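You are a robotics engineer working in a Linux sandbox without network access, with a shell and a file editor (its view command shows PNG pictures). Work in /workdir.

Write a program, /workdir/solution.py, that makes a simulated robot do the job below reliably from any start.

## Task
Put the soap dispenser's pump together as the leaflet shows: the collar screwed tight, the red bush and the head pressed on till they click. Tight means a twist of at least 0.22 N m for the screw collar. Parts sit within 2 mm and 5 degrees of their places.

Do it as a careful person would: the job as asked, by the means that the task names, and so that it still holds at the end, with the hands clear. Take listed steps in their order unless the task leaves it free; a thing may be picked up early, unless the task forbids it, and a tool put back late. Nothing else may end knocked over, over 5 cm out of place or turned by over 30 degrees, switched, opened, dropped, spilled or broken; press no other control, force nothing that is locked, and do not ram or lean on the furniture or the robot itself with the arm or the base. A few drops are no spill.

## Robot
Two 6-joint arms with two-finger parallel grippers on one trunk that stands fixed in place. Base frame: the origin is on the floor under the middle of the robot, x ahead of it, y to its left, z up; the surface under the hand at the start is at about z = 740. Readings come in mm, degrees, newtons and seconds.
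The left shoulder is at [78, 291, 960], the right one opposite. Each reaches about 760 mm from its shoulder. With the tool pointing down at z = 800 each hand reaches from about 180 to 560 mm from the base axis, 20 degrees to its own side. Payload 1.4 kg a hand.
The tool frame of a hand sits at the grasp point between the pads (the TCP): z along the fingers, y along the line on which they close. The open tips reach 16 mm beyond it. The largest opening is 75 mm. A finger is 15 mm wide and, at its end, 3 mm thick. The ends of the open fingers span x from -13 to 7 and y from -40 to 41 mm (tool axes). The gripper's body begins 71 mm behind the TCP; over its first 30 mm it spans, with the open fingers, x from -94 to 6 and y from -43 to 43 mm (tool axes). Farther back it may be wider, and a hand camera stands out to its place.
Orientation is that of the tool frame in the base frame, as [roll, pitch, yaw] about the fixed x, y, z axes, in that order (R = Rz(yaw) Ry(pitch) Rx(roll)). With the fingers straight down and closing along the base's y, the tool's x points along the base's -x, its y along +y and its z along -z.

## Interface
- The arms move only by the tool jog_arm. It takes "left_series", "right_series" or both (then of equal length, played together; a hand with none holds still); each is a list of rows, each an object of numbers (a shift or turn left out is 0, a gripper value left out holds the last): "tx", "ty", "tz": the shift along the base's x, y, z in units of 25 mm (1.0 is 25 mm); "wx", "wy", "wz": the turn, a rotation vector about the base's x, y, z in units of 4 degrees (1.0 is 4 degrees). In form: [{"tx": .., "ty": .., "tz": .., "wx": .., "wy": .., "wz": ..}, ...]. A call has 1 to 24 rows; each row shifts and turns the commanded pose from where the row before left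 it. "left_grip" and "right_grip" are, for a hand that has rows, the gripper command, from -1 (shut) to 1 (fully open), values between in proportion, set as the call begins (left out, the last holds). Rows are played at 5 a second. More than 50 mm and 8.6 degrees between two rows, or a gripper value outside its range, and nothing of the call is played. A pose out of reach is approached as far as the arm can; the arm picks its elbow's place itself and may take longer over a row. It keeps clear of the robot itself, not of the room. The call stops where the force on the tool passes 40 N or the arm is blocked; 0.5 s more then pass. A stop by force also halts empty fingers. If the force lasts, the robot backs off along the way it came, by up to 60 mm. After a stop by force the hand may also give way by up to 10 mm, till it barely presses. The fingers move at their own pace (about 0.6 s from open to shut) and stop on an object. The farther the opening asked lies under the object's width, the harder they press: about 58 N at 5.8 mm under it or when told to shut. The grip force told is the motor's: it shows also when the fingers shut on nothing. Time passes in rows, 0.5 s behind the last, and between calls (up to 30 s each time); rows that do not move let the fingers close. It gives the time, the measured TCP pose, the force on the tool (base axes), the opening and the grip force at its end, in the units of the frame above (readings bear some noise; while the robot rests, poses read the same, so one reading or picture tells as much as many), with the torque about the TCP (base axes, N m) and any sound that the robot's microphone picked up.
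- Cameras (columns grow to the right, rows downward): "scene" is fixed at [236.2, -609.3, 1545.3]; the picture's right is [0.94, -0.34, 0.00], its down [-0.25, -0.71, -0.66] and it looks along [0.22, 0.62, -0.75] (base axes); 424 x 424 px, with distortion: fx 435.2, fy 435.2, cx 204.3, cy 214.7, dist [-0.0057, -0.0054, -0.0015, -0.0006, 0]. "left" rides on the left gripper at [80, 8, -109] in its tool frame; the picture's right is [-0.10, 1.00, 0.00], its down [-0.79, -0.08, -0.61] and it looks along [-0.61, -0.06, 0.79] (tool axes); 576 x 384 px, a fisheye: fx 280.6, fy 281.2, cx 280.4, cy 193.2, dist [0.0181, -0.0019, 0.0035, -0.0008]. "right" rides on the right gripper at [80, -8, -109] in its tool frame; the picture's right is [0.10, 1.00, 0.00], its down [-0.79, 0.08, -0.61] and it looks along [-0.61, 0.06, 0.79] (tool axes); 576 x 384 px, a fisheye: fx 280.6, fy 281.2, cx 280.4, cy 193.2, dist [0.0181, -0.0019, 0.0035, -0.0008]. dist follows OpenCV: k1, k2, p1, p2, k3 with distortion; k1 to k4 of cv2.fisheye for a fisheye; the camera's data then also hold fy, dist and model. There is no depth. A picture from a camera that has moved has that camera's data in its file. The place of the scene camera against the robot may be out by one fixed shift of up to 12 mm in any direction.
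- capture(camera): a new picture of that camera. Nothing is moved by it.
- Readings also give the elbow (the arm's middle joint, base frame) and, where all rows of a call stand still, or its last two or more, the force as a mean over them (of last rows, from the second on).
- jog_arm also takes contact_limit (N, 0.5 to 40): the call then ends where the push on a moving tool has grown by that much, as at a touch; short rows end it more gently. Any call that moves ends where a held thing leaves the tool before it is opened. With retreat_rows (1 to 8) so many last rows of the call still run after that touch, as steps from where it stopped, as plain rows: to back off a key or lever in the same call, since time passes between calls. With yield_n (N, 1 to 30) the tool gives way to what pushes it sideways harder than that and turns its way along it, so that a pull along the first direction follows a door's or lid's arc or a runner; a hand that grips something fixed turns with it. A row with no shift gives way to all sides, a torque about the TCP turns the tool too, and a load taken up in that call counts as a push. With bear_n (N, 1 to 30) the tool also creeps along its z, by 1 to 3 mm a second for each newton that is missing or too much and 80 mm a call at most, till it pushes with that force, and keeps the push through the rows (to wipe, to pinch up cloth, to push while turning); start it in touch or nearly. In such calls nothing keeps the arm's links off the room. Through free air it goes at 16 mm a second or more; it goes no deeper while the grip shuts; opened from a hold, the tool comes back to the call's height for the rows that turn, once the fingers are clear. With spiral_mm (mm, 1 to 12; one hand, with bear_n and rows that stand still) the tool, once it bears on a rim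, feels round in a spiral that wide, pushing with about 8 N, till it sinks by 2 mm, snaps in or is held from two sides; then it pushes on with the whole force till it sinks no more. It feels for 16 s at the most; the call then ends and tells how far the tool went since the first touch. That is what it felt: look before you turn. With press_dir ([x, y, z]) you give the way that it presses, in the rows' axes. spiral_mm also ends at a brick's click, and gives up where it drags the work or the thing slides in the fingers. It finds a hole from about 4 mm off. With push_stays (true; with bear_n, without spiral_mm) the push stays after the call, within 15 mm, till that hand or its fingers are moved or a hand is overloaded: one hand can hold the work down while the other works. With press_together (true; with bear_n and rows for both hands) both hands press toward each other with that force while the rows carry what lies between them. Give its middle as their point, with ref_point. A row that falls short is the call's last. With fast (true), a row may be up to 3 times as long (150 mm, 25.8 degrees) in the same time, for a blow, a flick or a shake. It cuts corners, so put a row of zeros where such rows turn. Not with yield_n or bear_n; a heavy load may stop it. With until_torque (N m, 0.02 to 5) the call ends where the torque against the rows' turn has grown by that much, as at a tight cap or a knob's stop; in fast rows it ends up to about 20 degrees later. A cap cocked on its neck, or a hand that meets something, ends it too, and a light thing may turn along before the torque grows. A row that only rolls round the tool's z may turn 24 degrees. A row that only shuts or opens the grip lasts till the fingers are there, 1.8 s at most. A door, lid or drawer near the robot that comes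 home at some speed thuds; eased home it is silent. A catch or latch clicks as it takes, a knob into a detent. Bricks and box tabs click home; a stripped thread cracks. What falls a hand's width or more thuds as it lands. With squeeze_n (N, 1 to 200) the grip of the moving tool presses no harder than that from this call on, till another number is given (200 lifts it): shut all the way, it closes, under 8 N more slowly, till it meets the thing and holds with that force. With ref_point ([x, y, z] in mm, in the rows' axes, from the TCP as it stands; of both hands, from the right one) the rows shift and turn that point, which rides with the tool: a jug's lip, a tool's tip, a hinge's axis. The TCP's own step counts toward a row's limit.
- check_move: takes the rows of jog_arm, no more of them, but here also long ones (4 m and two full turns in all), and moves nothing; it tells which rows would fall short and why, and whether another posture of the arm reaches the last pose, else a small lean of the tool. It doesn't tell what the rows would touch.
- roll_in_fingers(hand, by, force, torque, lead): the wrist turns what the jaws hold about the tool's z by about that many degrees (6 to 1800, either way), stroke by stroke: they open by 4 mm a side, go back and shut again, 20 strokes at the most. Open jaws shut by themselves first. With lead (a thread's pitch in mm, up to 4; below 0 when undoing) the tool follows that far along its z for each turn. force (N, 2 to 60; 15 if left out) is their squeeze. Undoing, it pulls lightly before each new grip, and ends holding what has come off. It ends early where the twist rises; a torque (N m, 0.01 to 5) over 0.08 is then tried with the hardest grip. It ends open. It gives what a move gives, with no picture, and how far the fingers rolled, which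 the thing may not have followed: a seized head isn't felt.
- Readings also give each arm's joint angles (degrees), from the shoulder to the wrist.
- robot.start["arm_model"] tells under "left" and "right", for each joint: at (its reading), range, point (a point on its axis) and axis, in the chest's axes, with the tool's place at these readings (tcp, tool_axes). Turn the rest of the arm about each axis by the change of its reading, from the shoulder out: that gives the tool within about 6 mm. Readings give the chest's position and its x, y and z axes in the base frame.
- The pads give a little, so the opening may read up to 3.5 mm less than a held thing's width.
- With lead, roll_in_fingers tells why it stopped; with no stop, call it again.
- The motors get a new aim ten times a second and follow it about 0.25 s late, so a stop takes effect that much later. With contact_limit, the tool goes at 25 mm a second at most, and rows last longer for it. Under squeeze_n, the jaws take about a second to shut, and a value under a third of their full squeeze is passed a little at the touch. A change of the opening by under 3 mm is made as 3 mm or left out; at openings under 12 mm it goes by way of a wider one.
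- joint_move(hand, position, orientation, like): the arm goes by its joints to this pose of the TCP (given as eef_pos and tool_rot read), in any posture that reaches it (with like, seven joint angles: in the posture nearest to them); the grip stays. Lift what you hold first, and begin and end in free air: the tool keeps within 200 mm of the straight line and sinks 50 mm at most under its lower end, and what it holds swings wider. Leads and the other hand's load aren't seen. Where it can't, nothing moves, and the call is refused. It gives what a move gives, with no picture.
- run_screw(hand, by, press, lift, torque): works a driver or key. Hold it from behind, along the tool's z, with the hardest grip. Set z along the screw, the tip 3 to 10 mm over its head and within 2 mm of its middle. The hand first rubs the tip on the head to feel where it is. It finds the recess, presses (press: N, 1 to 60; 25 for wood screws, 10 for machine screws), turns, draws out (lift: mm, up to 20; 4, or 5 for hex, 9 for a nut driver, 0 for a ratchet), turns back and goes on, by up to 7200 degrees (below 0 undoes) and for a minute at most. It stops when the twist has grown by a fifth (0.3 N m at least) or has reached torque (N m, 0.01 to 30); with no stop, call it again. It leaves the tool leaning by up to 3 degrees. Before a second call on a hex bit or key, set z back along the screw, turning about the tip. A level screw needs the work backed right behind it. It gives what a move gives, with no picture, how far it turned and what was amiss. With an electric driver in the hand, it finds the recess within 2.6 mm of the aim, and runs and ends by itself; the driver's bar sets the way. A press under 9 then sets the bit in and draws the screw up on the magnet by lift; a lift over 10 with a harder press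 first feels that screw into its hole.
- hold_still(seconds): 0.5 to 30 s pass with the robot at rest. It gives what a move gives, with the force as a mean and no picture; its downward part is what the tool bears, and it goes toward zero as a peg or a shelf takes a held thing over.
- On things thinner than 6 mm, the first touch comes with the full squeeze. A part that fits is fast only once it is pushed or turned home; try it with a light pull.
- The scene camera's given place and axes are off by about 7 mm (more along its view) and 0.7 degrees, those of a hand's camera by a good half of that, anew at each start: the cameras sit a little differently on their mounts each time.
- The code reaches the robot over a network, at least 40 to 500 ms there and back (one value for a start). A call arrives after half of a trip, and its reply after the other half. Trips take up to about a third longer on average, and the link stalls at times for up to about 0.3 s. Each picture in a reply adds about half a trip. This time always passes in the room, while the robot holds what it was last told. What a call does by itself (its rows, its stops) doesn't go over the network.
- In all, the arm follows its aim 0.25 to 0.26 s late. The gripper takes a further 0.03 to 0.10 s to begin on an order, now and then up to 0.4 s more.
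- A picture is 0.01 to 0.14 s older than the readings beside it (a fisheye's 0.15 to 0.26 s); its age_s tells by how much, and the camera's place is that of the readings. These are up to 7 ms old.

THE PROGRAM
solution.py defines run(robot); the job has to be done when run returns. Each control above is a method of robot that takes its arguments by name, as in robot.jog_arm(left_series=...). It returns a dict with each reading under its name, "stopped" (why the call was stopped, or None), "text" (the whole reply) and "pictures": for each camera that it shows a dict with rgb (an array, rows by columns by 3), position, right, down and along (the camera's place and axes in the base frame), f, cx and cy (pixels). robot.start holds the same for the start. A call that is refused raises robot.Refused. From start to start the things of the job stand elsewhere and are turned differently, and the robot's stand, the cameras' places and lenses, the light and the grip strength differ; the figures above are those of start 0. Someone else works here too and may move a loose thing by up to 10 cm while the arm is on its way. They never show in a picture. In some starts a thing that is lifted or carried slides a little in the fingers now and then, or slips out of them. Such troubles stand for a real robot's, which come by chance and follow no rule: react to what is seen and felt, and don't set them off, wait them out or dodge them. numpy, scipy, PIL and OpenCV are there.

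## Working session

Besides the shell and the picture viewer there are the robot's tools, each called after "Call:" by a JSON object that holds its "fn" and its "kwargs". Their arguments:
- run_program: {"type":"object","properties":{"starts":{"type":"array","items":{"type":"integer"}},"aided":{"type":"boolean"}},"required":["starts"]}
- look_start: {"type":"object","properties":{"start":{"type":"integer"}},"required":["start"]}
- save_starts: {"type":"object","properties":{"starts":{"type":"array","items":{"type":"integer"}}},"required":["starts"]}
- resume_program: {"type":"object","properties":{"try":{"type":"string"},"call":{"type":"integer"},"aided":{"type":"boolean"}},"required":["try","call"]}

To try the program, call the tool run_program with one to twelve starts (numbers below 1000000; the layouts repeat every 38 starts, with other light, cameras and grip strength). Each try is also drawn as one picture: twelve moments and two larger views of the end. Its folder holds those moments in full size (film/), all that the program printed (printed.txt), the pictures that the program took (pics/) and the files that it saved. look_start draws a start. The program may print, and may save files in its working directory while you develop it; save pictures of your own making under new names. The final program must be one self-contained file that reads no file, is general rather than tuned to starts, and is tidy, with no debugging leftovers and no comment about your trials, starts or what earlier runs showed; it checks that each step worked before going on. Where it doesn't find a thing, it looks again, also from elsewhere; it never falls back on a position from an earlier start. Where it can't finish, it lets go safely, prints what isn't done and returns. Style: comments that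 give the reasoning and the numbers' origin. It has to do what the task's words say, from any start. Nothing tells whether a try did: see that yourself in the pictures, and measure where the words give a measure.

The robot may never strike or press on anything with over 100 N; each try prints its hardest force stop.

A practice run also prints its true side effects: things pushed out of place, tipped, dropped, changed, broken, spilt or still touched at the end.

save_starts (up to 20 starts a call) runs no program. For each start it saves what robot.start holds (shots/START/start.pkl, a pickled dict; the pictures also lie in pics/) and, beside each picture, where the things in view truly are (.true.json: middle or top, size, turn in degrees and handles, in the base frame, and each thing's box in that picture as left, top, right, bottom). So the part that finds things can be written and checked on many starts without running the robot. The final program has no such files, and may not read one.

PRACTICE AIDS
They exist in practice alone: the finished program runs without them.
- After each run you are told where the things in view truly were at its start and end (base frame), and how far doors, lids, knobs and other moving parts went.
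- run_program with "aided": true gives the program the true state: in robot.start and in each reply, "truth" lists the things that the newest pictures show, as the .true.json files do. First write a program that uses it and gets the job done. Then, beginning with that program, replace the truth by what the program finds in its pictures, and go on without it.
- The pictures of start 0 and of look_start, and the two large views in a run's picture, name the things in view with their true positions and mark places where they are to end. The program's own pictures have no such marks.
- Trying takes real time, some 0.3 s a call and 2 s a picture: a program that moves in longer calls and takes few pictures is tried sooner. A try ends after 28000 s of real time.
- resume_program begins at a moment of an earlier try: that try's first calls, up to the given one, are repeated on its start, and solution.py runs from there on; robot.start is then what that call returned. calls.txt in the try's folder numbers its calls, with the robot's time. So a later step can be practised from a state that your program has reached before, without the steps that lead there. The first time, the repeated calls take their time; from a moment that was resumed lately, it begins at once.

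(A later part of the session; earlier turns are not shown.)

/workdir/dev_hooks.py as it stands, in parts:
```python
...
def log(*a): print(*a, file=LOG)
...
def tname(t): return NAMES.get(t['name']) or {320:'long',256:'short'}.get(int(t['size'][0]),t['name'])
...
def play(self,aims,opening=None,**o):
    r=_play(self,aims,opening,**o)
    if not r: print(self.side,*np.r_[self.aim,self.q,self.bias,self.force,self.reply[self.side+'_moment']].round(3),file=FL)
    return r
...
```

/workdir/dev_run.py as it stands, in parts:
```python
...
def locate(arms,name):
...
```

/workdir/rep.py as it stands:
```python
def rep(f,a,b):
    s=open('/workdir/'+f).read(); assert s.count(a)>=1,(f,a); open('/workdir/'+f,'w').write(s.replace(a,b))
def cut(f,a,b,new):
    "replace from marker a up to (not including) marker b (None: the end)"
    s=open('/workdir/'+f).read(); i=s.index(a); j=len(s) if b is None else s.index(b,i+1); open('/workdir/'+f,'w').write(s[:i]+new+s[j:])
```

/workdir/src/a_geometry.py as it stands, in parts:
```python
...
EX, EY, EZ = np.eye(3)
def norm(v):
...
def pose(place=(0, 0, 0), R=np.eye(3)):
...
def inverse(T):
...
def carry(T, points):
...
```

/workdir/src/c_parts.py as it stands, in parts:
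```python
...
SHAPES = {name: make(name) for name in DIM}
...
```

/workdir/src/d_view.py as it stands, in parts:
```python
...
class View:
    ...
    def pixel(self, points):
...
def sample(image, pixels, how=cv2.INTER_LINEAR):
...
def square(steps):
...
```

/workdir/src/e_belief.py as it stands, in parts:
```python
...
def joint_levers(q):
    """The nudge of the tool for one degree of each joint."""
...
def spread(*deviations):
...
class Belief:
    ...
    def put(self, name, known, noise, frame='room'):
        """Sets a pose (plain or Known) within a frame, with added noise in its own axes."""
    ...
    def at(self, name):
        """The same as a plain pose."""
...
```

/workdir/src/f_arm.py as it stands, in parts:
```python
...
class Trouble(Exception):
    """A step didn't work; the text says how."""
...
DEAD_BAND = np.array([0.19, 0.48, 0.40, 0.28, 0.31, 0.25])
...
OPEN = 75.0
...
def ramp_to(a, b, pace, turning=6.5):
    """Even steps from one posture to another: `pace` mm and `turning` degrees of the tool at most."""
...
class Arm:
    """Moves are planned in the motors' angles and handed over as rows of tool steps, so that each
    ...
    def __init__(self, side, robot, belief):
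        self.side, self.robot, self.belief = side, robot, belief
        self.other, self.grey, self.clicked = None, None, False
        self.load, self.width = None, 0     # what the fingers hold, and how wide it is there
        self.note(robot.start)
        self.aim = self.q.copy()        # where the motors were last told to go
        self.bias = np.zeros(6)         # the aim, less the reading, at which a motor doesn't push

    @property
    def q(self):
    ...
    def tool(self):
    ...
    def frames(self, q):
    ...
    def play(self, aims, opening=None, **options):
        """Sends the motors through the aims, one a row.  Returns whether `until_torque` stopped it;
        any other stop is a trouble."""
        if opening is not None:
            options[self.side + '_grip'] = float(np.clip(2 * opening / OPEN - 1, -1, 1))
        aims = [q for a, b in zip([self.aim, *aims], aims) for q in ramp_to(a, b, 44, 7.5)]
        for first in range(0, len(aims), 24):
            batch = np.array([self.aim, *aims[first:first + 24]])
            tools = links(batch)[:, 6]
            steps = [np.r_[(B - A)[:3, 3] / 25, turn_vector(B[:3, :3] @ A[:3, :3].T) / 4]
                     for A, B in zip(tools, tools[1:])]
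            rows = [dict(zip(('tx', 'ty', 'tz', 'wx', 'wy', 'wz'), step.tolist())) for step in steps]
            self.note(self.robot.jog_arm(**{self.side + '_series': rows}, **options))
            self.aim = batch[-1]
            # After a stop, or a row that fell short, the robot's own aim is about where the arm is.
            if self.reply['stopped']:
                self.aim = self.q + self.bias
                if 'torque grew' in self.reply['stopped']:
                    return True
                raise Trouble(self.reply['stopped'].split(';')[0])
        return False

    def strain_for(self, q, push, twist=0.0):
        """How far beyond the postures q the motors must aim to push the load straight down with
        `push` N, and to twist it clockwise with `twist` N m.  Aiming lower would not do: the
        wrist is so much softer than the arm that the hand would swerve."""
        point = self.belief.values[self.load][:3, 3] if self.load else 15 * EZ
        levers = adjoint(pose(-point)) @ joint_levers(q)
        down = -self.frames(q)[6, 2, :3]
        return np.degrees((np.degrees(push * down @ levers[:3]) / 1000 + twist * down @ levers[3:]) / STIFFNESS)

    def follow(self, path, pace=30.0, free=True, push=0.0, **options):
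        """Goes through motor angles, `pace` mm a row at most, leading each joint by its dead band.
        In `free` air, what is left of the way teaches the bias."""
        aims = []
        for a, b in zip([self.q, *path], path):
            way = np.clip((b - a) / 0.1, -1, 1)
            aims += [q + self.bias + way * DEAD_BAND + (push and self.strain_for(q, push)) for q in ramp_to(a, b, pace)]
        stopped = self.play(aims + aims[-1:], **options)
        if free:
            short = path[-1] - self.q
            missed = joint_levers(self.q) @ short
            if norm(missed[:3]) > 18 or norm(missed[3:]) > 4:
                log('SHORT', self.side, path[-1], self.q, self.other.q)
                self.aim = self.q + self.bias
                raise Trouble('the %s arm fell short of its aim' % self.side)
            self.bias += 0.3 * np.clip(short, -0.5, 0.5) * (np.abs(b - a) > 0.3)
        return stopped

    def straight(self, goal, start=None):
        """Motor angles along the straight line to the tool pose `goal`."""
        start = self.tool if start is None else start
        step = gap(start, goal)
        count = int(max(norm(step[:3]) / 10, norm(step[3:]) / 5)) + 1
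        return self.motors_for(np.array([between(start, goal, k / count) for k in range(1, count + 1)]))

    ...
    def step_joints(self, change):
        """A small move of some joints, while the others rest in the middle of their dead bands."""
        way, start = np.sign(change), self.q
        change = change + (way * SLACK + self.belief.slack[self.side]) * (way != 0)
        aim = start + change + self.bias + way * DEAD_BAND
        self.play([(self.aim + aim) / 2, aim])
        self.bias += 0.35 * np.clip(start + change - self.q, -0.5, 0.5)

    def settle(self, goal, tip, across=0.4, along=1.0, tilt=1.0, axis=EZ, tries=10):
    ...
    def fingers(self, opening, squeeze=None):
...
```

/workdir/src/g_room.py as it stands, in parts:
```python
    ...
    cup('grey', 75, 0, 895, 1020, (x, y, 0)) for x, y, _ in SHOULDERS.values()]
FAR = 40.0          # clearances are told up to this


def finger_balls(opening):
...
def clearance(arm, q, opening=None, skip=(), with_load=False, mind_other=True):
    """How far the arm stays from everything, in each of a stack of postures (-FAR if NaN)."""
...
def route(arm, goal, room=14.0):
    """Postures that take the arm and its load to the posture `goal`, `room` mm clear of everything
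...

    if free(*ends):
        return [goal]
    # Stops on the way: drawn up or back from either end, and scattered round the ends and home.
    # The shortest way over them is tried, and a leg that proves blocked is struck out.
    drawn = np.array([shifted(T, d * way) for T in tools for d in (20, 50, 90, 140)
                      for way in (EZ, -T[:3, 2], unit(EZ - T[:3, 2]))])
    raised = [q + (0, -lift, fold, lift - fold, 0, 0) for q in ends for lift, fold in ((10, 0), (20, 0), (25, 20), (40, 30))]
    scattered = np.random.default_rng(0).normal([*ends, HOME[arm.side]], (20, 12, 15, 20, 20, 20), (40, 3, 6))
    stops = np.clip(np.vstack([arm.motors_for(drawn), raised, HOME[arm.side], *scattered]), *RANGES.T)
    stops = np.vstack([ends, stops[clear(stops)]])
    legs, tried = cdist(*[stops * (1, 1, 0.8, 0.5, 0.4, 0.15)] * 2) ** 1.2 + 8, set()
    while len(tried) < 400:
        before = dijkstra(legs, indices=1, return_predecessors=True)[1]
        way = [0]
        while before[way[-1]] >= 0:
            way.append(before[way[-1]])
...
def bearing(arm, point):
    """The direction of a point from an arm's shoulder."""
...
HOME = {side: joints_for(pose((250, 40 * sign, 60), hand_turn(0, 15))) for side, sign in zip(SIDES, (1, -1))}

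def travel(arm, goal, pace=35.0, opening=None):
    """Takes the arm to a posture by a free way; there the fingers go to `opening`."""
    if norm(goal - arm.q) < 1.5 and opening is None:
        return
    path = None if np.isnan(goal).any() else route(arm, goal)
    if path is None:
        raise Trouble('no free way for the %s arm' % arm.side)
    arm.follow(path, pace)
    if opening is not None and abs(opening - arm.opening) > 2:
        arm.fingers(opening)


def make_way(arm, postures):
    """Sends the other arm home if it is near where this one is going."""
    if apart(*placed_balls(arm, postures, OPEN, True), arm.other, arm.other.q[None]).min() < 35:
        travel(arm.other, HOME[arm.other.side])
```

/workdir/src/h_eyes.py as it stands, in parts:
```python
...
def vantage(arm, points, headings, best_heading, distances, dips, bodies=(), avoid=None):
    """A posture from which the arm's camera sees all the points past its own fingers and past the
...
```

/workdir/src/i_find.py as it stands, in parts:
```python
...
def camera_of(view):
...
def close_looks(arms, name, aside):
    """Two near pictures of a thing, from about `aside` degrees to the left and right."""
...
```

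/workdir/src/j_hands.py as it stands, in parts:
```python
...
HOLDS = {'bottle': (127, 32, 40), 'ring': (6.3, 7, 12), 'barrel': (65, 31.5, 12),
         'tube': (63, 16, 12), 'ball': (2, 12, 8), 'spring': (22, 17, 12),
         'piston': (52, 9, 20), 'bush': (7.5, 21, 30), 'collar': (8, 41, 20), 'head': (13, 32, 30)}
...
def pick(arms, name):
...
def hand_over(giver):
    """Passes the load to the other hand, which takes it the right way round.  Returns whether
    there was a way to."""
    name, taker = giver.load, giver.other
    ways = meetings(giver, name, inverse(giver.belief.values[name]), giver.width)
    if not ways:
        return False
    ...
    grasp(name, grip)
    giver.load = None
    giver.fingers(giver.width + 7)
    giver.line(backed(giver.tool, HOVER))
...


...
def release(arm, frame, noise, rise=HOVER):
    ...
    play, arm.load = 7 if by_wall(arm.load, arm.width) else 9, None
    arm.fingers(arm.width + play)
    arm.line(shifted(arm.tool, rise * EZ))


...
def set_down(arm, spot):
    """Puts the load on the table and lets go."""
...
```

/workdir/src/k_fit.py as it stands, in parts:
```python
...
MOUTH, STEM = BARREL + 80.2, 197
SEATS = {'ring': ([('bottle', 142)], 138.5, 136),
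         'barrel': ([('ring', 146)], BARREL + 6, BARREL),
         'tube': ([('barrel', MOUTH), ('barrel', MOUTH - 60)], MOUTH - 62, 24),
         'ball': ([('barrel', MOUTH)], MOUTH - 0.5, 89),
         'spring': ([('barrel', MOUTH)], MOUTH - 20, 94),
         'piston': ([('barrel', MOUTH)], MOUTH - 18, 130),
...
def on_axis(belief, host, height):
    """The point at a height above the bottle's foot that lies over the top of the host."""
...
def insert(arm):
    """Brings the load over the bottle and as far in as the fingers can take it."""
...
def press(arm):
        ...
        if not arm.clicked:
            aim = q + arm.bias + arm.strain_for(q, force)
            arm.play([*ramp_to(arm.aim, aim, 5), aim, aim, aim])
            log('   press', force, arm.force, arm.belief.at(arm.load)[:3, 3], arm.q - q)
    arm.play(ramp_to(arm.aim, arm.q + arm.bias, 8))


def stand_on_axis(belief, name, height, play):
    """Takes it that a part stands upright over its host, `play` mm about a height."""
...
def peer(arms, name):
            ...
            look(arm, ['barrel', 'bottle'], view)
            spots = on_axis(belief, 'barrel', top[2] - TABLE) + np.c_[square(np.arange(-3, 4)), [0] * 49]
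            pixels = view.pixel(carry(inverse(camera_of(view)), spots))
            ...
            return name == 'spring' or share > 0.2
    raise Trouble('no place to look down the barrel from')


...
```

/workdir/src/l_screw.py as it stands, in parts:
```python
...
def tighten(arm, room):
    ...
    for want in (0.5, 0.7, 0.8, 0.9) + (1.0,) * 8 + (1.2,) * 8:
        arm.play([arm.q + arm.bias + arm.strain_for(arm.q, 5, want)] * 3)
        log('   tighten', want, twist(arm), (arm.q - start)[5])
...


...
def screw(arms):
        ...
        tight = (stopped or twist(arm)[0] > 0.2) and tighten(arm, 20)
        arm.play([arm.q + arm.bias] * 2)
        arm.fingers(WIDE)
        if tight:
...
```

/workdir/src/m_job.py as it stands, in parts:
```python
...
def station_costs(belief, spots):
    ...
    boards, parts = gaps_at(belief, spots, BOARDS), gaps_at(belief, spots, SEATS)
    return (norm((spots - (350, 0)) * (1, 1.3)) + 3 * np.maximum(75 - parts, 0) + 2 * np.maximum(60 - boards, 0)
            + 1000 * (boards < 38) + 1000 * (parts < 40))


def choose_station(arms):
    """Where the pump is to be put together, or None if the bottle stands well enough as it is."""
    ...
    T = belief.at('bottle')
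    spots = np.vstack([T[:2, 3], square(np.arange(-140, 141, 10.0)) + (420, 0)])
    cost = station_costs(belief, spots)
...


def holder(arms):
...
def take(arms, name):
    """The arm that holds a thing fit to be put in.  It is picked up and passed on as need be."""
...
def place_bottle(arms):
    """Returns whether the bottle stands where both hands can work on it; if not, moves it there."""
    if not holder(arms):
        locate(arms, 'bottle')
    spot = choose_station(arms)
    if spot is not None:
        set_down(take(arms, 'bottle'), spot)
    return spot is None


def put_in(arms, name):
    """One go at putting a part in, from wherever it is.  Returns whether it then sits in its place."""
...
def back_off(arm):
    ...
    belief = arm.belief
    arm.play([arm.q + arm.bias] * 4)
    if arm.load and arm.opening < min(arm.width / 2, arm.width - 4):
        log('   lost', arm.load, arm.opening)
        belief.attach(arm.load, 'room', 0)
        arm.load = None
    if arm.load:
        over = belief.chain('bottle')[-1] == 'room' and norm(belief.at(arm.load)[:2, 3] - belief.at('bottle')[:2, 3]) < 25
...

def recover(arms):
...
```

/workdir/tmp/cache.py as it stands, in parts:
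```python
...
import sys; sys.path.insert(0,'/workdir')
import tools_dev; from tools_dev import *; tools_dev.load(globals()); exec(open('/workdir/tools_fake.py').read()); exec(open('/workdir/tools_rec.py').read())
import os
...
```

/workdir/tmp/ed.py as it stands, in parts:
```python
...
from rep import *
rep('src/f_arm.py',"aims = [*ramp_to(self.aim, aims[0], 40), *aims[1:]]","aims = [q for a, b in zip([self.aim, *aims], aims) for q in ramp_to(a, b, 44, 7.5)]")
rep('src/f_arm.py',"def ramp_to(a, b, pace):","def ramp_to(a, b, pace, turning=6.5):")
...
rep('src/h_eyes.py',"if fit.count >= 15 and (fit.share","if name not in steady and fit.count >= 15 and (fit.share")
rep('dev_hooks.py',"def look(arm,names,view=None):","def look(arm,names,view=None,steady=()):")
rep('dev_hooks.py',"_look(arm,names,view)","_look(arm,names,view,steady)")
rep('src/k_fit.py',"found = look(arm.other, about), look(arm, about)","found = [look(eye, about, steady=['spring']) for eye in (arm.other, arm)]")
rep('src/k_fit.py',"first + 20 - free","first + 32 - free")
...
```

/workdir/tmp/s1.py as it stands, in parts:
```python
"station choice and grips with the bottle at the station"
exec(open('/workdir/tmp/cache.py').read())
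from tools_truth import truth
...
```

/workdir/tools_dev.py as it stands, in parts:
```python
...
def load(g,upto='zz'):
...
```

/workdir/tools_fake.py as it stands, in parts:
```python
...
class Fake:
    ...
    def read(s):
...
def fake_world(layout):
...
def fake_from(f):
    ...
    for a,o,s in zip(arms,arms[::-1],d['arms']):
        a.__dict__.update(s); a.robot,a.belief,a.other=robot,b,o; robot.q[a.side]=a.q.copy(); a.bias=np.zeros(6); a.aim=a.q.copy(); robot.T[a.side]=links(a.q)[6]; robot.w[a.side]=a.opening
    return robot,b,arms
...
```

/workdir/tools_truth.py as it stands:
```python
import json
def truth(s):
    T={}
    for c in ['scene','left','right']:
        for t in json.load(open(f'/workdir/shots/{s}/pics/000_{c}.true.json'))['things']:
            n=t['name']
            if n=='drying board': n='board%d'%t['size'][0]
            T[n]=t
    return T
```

View /workdir/tmp/m.png

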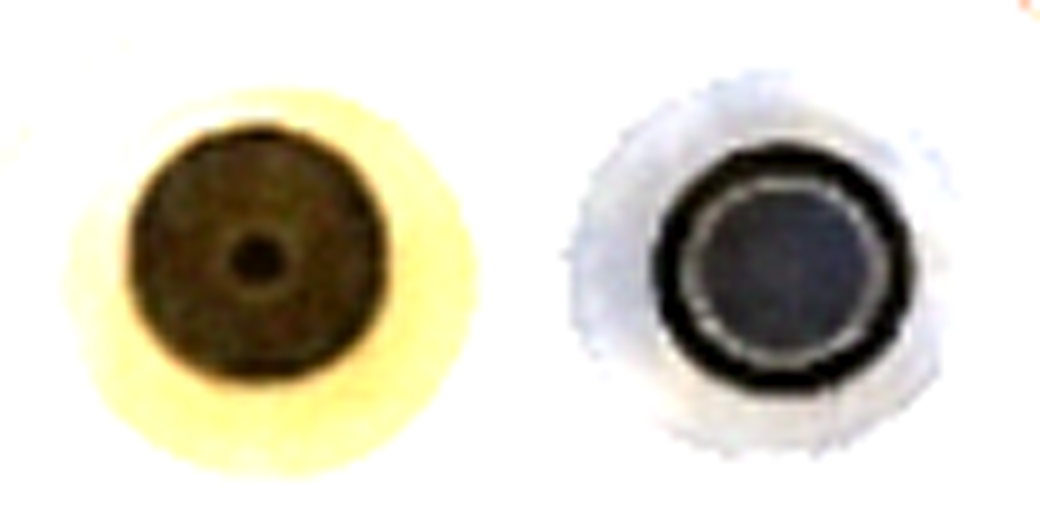

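```bash
cd /workdir && python3 - <<'EOF'
from rep import rep,cut
f='src/f_arm.py'
rep(f,"""        self.bias = np.zeros(6)         # the aim, less the reading, at which a motor doesn't push
""","""        self.sag = np.zeros(6)          # how far the bottle's weight holds the motors back
""")
cut(f,"            # After a stop, or a row that fell short,","    def strain_for(",'''            # After a stop, or a row that fell short, the robot's own aim is about where the arm is.
            why = self.reply['stopped'] or 'short by' in self.reply['text'] and 'a pose was out of reach'
            if why:
                self.aim = self.q
                if 'torque grew' in why:
                    return True
                raise Trouble(why.split(';')[0])
        return False

    def relax(self):
        """Stops pushing on whatever the hand touches."""
        self.play([self.q + self.sag] * 3)

    def make_up(self, short):
        """The robot adds up the steps to an aim of its own, which drifts from ours by some millimetres.
        That shows in what the motors fall short by, unless the bottle's weight is the cause."""
        if self.load == 'bottle':
            self.sag = self.sag + np.clip(0.5 * short, -1, 1)
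        else:
            self.aim = self.aim - 0.3 * np.clip(short, -0.5, 0.5)

''')
cut(f,"        In `free` air, what is left","    def straight(",'''        Unless it is meant to touch something, the arm has to get there."""
        aims = []
        for a, b in zip([self.q, *path], path):
            way = np.clip((b - a) / 0.1, -1, 1)
            aims += [q + self.sag + way * DEAD_BAND + (push and self.strain_for(q, push)) for q in ramp_to(a, b, pace)]
        stopped = self.play(aims + aims[-1:], **options)
        if free:
            short = path[-1] - self.q
            missed = (joint_levers(self.q) @ short) / (2 if self.load == 'bottle' else 1)
            if norm(missed[:3]) > 18 or norm(missed[3:]) > 4:
                log('SHORT', self.side, path[-1], self.q, self.other.q)
                self.relax()
                self.aim = self.q + self.sag
                raise Trouble('the %s arm fell short of its aim' % self.side)
            self.make_up(short * (np.abs(b - a) > 0.3))
        return stopped

''')
rep(f,"aim = start + change + self.bias + way * DEAD_BAND","aim = start + change + self.sag + way * DEAD_BAND")
rep(f,"        self.bias += 0.35 * np.clip(start + change - self.q, -0.5, 0.5)\n","        self.make_up(start + change - self.q)\n")
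rep('src/k_fit.py',"aim = q + arm.bias + arm.strain_for(q, force)","aim = q + arm.strain_for(q, force)")
rep('src/k_fit.py',"arm.play(ramp_to(arm.aim, arm.q + arm.bias, 8))","arm.play(ramp_to(arm.aim, arm.q, 8))")
rep('src/l_screw.py',"arm.play([arm.q + arm.bias + arm.strain_for","arm.play([arm.q + arm.strain_for")
rep('src/l_screw.py',"        arm.play([arm.q + arm.bias] * 2)\n","        arm.relax()\n")
rep('src/m_job.py',"    arm.play([arm.q + arm.bias] * 4)\n","    arm.relax()\n")
rep('src/m_job.py',"        arm.load = None\n","        arm.load, arm.sag = None, np.zeros(6)\n")
rep('src/j_hands.py',"    arm.fingers(arm.width + play)\n","    arm.fingers(arm.width + play)\n    arm.sag = np.zeros(6)\n")
rep('src/j_hands.py',"    giver.load = None\n","    giver.load, giver.sag = None, np.zeros(6)\n")
rep('dev_hooks.py',"self.bias","self.sag")
rep('tools_fake.py',"a.bias=np.zeros(6)","a.sag=np.zeros(6)")
cut('src/k_fit.py',"            spots = on_axis(belief, 'barrel', top[2]","    raise Trouble('no place to look down",'''            spots = on_axis(belief, 'barrel', top[2] - belief.at('bottle')[2, 3]) + np.c_[square(np.arange(-4, 5)), [0] * 81]
            red, _, blue = sample(view.rgb, view.pixel(carry(inverse(camera_of(view)), spots))[None])[0].mean(0)
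            log('   peer', name, (red - blue) / (red + blue + 2), red, blue)
            return ((red - blue) / (red + blue + 2) > 0.17) == (name == 'tube')
''')
EOF
grep -n "bias" src/*.py; cat > tmp/r1.py <<'EOF'
import sys; sys.path.insert(0,'/workdir')
import tools_dev; from tools_dev import *; tools_dev.load(globals()); exec(open('/workdir/tools_fake.py').read())
robot,b,arms=fake_from(sys.argv[1])
for a in arms: print(a.side,a.q,a.tool[:3,3],a.opening,clearance(a,a.q[None]),clearance(a,a.q[None],mind_other=False),'home',route(a,HOME[a.side]) is not None)
_t=travel
def travel(arm,goal,*a,**k):
    print('travel',arm.side,goal,arm.frames(goal)[6,:3,3],clearance(arm,goal[None]),clearance(arm,goal[None],mind_other=False)); _t(arm,goal,*a,**k)
Arm.photo=lambda s:None; look=lambda *a,**k:{}
close_looks(arms,sys.argv[2],35)
EOF
python3 tmp/r1.py runs/041_start8/ck_tube.pkl tube 2>&1 | tail -12
```

```text
  File "/workdir/tmp/r1.py", line 9, in <module>
    close_looks(arms,sys.argv[2],35)
    ~~~~~~~~~~~^^^^^^^^^^^^^^^^^^^^^
  File "/workdir/src/i_find.py", line 354, in close_looks
    travel(arm, q, opening=OPEN)
    ~~~~~~^^^^^^^^^^^^^^^^^^^^^^
  File "/workdir/tmp/r1.py", line 7, in travel
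    print('travel',arm.side,goal,arm.frames(goal)[6,:3,3],clearance(arm,goal[None]),clearance(arm,goal[None],mind_other=False)); _t(arm,goal,*a,**k)
                                                                                                                                 ~~^^^^^^^^^^^^^^^^^
  File "/workdir/src/g_room.py", line 163, in travel
    raise Trouble('no free way for the %s arm' % arm.side)
Trouble: no free way for the right arm
```

```bash
cd /workdir && python3 tmp/r1.py runs/041_start8/ck_tube.pkl tube 2>&1 | grep -v "^ " | head
```

```text
left [ -48.07   24.98   85.74   66.61    6.03 -108.51] [278.05 -32.26 934.22] 40.3 [20.77] [20.77] home True
right [ 78.52 -14.   129.78  20.79  11.96  13.53] [149.45  11.72 946.3 ] 74.8 [25.33] [25.33] home False
travel right [  5.11  34.87  86.89  45.44  -3.   -25.95] [ 472.81 -271.42  853.44] [18.36] [18.36]
Traceback (most recent call last):
Trouble: no free way for the right arm
```

```bash
cd /workdir && python3 - <<'EOF'
from rep import rep,cut
cut('src/g_room.py',"def travel(arm, goal","def make_way(",'''def travel(arm, goal, pace=35.0, opening=None):
    """Takes the arm to a posture by a free way; there the fingers go to `opening`.  If there is no
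    way, the other arm goes home first; failing that, a narrower way will do."""
    if np.isnan(goal).any():
        raise Trouble('a place is out of reach of the %s arm' % arm.side)
    if norm(goal - arm.q) > 1.5:
        path = route(arm, goal)
        if path is None:
            away = route(arm.other, HOME[arm.other.side])
            if away is not None:
                arm.other.follow(away, pace)
            path = route(arm, goal) or route(arm, goal, 7.0)
        if path is None:
            raise Trouble('no free way for the %s arm' % arm.side)
        arm.follow(path, pace)
    if opening is not None and abs(opening - arm.opening) > 2:
        arm.fingers(opening)


''')
rep('src/g_room.py',"np.random.default_rng(0).normal(","LOT.normal(")
rep('src/g_room.py',"FAR = 40.0          # clearances are told up to this\n","FAR = 40.0          # clearances are told up to this\nLOT = np.random.default_rng(0)\n")
rep('src/m_job.py',"norm((spots - (350, 0)) * (1, 1.3))","norm((spots - (355, 0)) * (1.3, 1))")
rep('src/m_job.py',"square(np.arange(-140, 141, 10.0)) + (420, 0)","square(np.arange(-140, 141, 10.0)) + (440, 0)")
rep('src/m_job.py','''    if not holder(arms):
        locate(arms, 'bottle')
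    spot = choose_station(arms)
    if spot is not None:
        set_down(take(arms, 'bottle'), spot)
    return spot is None
''','''    if not holder(arms):
        locate(arms, 'bottle')
    spot = choose_station(arms)
    if spot is not None:
        if not holder(arms):
            pick(arms, 'bottle')
        set_down(take(arms, 'bottle'), spot)
    return spot is None
''')
EOF
cat > tmp/s2.py <<'EOF'
"kinematic dry run of the insertions at the station"
exec(open('/workdir/tmp/cache.py').read())
from tools_truth import truth
Arm.photo=lambda s:None
def look(arm,names,*a,**k): return {n:True for n in names}
_route=route; NR=[0]
def route(*a):
    r=_route(*a); NR[0]+=r is None; return r
def peer(arms,name):
    belief=arms[0].belief; mouth, top = on_axis(belief, 'barrel', MOUTH), on_axis(belief, 'barrel', 95)
    for arm in arms:
        own = bearing(arm, mouth); q = vantage(arm, np.array([mouth, top]), own + np.arange(-60, 61, 20), own, (150, 180), (90,))
        if q is not None: make_way(arm, q[None]); travel(arm, q, opening=OPEN); return True
    raise Trouble('no peer')
_fingers=Arm.fingers
for s in [int(a) for a in sys.argv[1:]]:
    robot,b,arms=fake_world(s); t0=time.time(); print(s,end=' '); NR[0]=0
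    for t in truth(s).values():
        n=tname(t)
        if n not in b.values and n in SHAPES: b.put(n,pose([*t['centre'][:2],740]),spread(1,1,1,1,1,1))
    log=lambda *a:0
    spot=choose_station(arms); print(spot,end=' ')
    if spot is not None: b.put('bottle',pose([*spot,740]),0)
    for n in [n for n in SEATS if n in b.values]:
        try:
            v=close_looks(arms,n,35); robot.stop=HOLDS[n][1]; arm=pick(arms,n); insert(arm); release(arm,'bottle',np.zeros((6,6)),60 if n in('bush','collar') else 30)
            stand_on_axis(b,n,SEATS[n][2],.5)
            if n in('tube','ball','spring'): peer([arm,arm.other],n)
            print('%s%d'%(arm.side[0],len(v)),end=' ')
        except Trouble as e:
            print(n,'<%s>'%e,end=' '); recover(arms); b.put(n,pose(SEATS[n][2]*EZ),0,'bottle')
            for a in arms: a.load=None
    print('noroute',NR[0],'calls',robot.calls,'%.0fs'%(time.time()-t0),flush=True)
EOF
export OMP_NUM_THREADS=1; (timeout 560 python3 tmp/s2.py $(seq 0 2 37) > tmp/o0.txt 2>&1 & timeout 560 python3 tmp/s2.py $(seq 1 2 37) > tmp/o1.txt 2>&1; wait); cat tmp/o0.txt tmp/o1.txt
```

```text
0 [320.  10.] r2 l2 r2 l2 l2 r2 l2 r2 l2 noroute 0 calls 198 38s
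2 [340.   0.] r2 r2 r2 l2 r2 r2 l2 l2 l2 noroute 0 calls 197 37s
4 [340.   0.] r2 l2 r2 l2 r2 r2 bush <the left arm cannot bring the bush there> r2 l2 noroute 0 calls 194 40s
6 [350.   0.] l2 l2 r2 l2 r2 r2 l2 r2 r2 noroute 0 calls 196 37s
8 [350. -70.] r2 barrel <the left arm cannot bring the barrel there> r2 l2 r2 r2 bush <the left arm cannot bring the bush there> r2 head <the left arm cannot bring the head there> noroute 0 calls 165 33s
10 [340. -50.] ring <no place for the second camera> barrel <the left arm cannot bring the barrel there> r2 r2 r2 bush <the left arm cannot bring the bush there> r0 head <the left arm cannot bring the head there> noroute 0 calls 135 35s
12 [350.   0.] r2 l2 r2 l2 r2 r2 l2 l2 l2 noroute 0 calls 197 38s
14 [320. -10.] r0 l2 r2 r2 r2 r2 r2 l2 r2 noroute 0 calls 195 40s
16 [320. -50.] r2 l2 r2 l2 r2 r2 r2 r2 l2 noroute 0 calls 192 37s
18 [400.  10.] l2 l2 tube <the right arm cannot bring the tube there> l2 r2 piston <the right arm cannot bring the piston there> bush <the left arm cannot bring the bush there> r2 l2 noroute 0 calls 157 34s
20 [350.   0.] r2 l2 r2 l2 r2 r2 l2 r2 l2 noroute 0 calls 197 43s
22 [350.  10.] l0 l2 r2 l2 r2 l2 r0 l2 noroute 1 calls 175 52s
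24 [320. -80.] r2 barrel <the left arm cannot bring the barrel there> r2 l2 r2 r2 bush <the left arm cannot bring the bush there> r2 r2 noroute 1 calls 174 36s
26 [320.  40.] l2 l2 r2 l2 r2 piston <the right arm cannot bring the piston there> r2 r0 l2 noroute 0 calls 185 55s
1 [350.   0.] r2 l2 r2 l2 r2 r2 l2 r2 l2 noroute 0 calls 197 36s
3 [350.   0.] r2 l2 r2 l2 r2 r2 l2 r2 l2 noroute 0 calls 196 32s
5 [320. -20.] r2 l2 r2 r2 r2 r2 l2 r2 l2 noroute 1 calls 200 45s
7 [300.   0.] r2 l2 r2 r2 r2 l2 r2 l2 noroute 1 calls 181 41s
9 [330.  10.] r2 r2 r2 l2 r2 r2 l2 r2 l2 noroute 1 calls 198 40s
11 [350.   0.] r2 l2 r2 l2 r2 r2 l2 r2 l2 noroute 1 calls 197 35s
13 [380.  60.] l2 l2 tube <the right arm cannot bring the tube there> l2 spring <the right arm cannot bring the spring there> piston <the right arm cannot bring the piston there> l2 l0 l2 noroute 0 calls 160 38s
15 [350.  10.] r2 l2 r2 r2 r2 l2 r2 l2 noroute 0 calls 177 41s
17 [350.   0.] r2 l2 r2 l2 r2 r2 l2 r2 l2 noroute 1 calls 198 38s
19 [420.   0.] r0 barrel <the left arm cannot bring the barrel there> tube <the right arm cannot bring the tube there> l2 r2 piston <the right arm cannot bring the piston there> bush <the left arm cannot bring the bush there> collar <the right arm cannot bring the collar there> head <the left arm cannot bring the head there> noroute 0 calls 126 34s
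21 [350.   0.] r2 l2 r2 l2 r2 r2 r2 r2 l2 noroute 0 calls 195 34s
23 [370.  10.] l2 l2 r2 l2 r2 piston <the right arm cannot bring the piston there> l2 r2 l2 noroute 1 calls 186 54s
25 [350.   0.] r2 l2 r2 l2 l2 r2 r2 l2 head <no hand can get at the head> noroute 0 calls 183 35s
27 [350.   0.] r2 l2 r2 l2 r2 r2 l2 l2 r2 noroute 0 calls 200 47s
```

```bash
cd /workdir && wc -l src/*.py && cat src/m_job.py
```

```text
    84 src/a_geometry.py
   152 src/b_solids.py
    64 src/c_parts.py
   256 src/d_view.py
   202 src/e_belief.py
   205 src/f_arm.py
   180 src/g_room.py
   110 src/h_eyes.py
   377 src/i_find.py
   325 src/j_hands.py
   188 src/k_fit.py
   132 src/l_screw.py
   164 src/m_job.py
  2439 total


# ======================================================================================
# The job.
# ======================================================================================

def get_bearings(arms):
    """Finds the boards, the leaflet and the parts."""
    views = []
    for arm in arms:
        picture = arm.robot.start['pictures'][arm.side]
        arm.grey = table_grey(picture)
        views.append(arm.develop(picture))
        learn_mount(arm, views[-1])
    for aside in (0, 12, -12):
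        views += survey(arms, aside)
        try:
            find_boards(arms, views)
        except Trouble:
            continue
        arms[0].belief.put('leaflet', find_leaflet(views), spread(5, 25, 0.1, 0.1, 0.1, 2))
        return search(views)
    raise Trouble('the drying boards are not to be found')


def gaps_at(belief, spots, names):
    """How far each spot on the table is from the nearest of the things."""
    points = np.insert(spots, 2, TABLE + 6, -1)
    return np.min([solid.distance(carry(inverse(belief.at(name)), points)) for name in names
                   if belief.frames.get(name) == 'room' for solid in SHAPES[name]] + [np.full(len(spots), 999)], 0)


def free_spot(arm):
    """A place in easy reach with room all round, well away from the bottle."""
    spots = square(np.arange(-400, 501, 10.0))
    spots = spots[(spots[:, 0] > 290) & (np.abs(spots[:, 1]) < 400)]
    cost = (norm(spots - (370, 0.7 * SHOULDERS[arm.side][1])) + 5 * np.maximum(70 - gaps_at(arm.belief, spots, SHAPES), 0)
            + 5 * np.maximum(120 - gaps_at(arm.belief, spots, ['bottle']), 0))
    return spots[cost.argmin()]


def station_costs(belief, spots):
    """The bottle is best stood midway between the arms, where both hands reach it from many sides,
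    with room for them between it and the boards and parts."""
    boards, parts = gaps_at(belief, spots, BOARDS), gaps_at(belief, spots, SEATS)
    return (norm((spots - (355, 0)) * (1.3, 1)) + 3 * np.maximum(75 - parts, 0) + 2 * np.maximum(60 - boards, 0)
            + 1000 * (boards < 38) + 1000 * (parts < 40))


def choose_station(arms):
    """Where the pump is to be put together, or None if the bottle stands well enough as it is."""
    belief = arms[0].belief
    T = belief.at('bottle')
    spots = np.vstack([T[:2, 3], square(np.arange(-140, 141, 10.0)) + (440, 0)])
    cost = station_costs(belief, spots)
    cost[0] += -50 if belief.frames['bottle'] == 'room' and T[2, 2] > 0.99 and T[2, 3] < TABLE + 4 else np.inf
    for _ in range(12):
        k = cost.argmin()
        plans = [plan_screwing(arm, np.r_[spots[k], TABLE])[0] for arm in arms]
        log('station', spots[k], cost[k], plans)
        if min(plans) < 9:
            return spots[k] if k else None
        cost[norm(spots - spots[k]) < 25] = np.inf
    raise Trouble('no room on the table to work on the bottle')


def holder(arms):
    return next((arm for arm in arms if arm.load), None)


def take(arms, name):
    """The arm that holds a thing fit to be put in.  It is picked up and passed on as need be."""
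    belief = arms[0].belief
    for _ in range(6):
        arm = holder(arms)
        if arm is None:
            if belief.frames.get(name) != 'bottle':
                locate(arms, name)
            arm = pick(arms, name)
        seen = sees_load(arm)
        if seen and held_well(arm):
            return arm
        if not (seen and hand_over(arm)):
            set_down(arm, free_spot(arm))
    raise Trouble('the %s is not to be held the right way' % name)


def place_bottle(arms):
    """Returns whether the bottle stands where both hands can work on it; if not, moves it there."""
    if not holder(arms):
        locate(arms, 'bottle')
    spot = choose_station(arms)
    if spot is not None:
        if not holder(arms):
            pick(arms, 'bottle')
        set_down(take(arms, 'bottle'), spot)
    return spot is None


def put_in(arms, name):
    """One go at putting a part in, from wherever it is.  Returns whether it then sits in its place."""
    belief, pressed = arms[0].belief, name in ('bush', 'head')
    for arm in arms:
        arm.clicked = False
    if pressed and belief.frames.get(name) == 'bottle' and belief.values[name][2, 3] < SEATS[name][1] + 1.5:
        arm = take_hold(arms, name)
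    else:
        arm = take(arms, name)
        insert(arm)
    if pressed:
        press(arm)
    release(arm, 'bottle', np.zeros((6, 6)), 60 if name in ('bush', 'collar') else 30)
    return seated(arm, name)


def back_off(arm):
    """Takes a hand out of touch.  One with a load goes straight up; an empty one opens first."""
    belief = arm.belief
    arm.relax()
    if arm.load and arm.opening < min(arm.width / 2, arm.width - 4):
        log('   lost', arm.load, arm.opening)
        belief.attach(arm.load, 'room', 0)
        arm.load, arm.sag = None, np.zeros(6)
    if arm.load:
        over = belief.chain('bottle')[-1] == 'room' and norm(belief.at(arm.load)[:2, 3] - belief.at('bottle')[:2, 3]) < 25
        rise = (STEM + 15 if 'piston' in belief.chain('piston') else MOUTH + 15) - foot_height(arm) if over else 15
        arm.line(shifted(arm.tool, max(rise, 5) * EZ))
    elif clearance(arm, arm.q[None])[0] < 12:
        arm.fingers(min(arm.opening + 12, OPEN))
        arm.line(backed(arm.tool, 30))


def recover(arms):
    for arm in arms:
        try:
            back_off(arm)
        except Trouble:
            pass


def persist(arms, what, step, *details):
    """Does a step till it has worked, backing off after each trouble."""
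    for _ in range(8):
        try:
            if step(arms, *details):
                return
        except Trouble as trouble:
            log('TROUBLE', what, trouble)
            recover(arms)
    raise Trouble(what + ' failed')


def run(robot):
    belief = Belief(SHAPES)
    arms = [Arm(side, robot, belief) for side in SIDES]
    arms[0].other, arms[1].other = arms[1], arms[0]
    get_bearings(arms)
    persist(arms, 'bottle', place_bottle)
    for name in SEATS:
        persist(arms, name, put_in, name)
        if name == 'collar':
            persist(arms, 'screw', screw)
    for arm in arms:
        travel(arm, HOME[arm.side], opening=OPEN)
```

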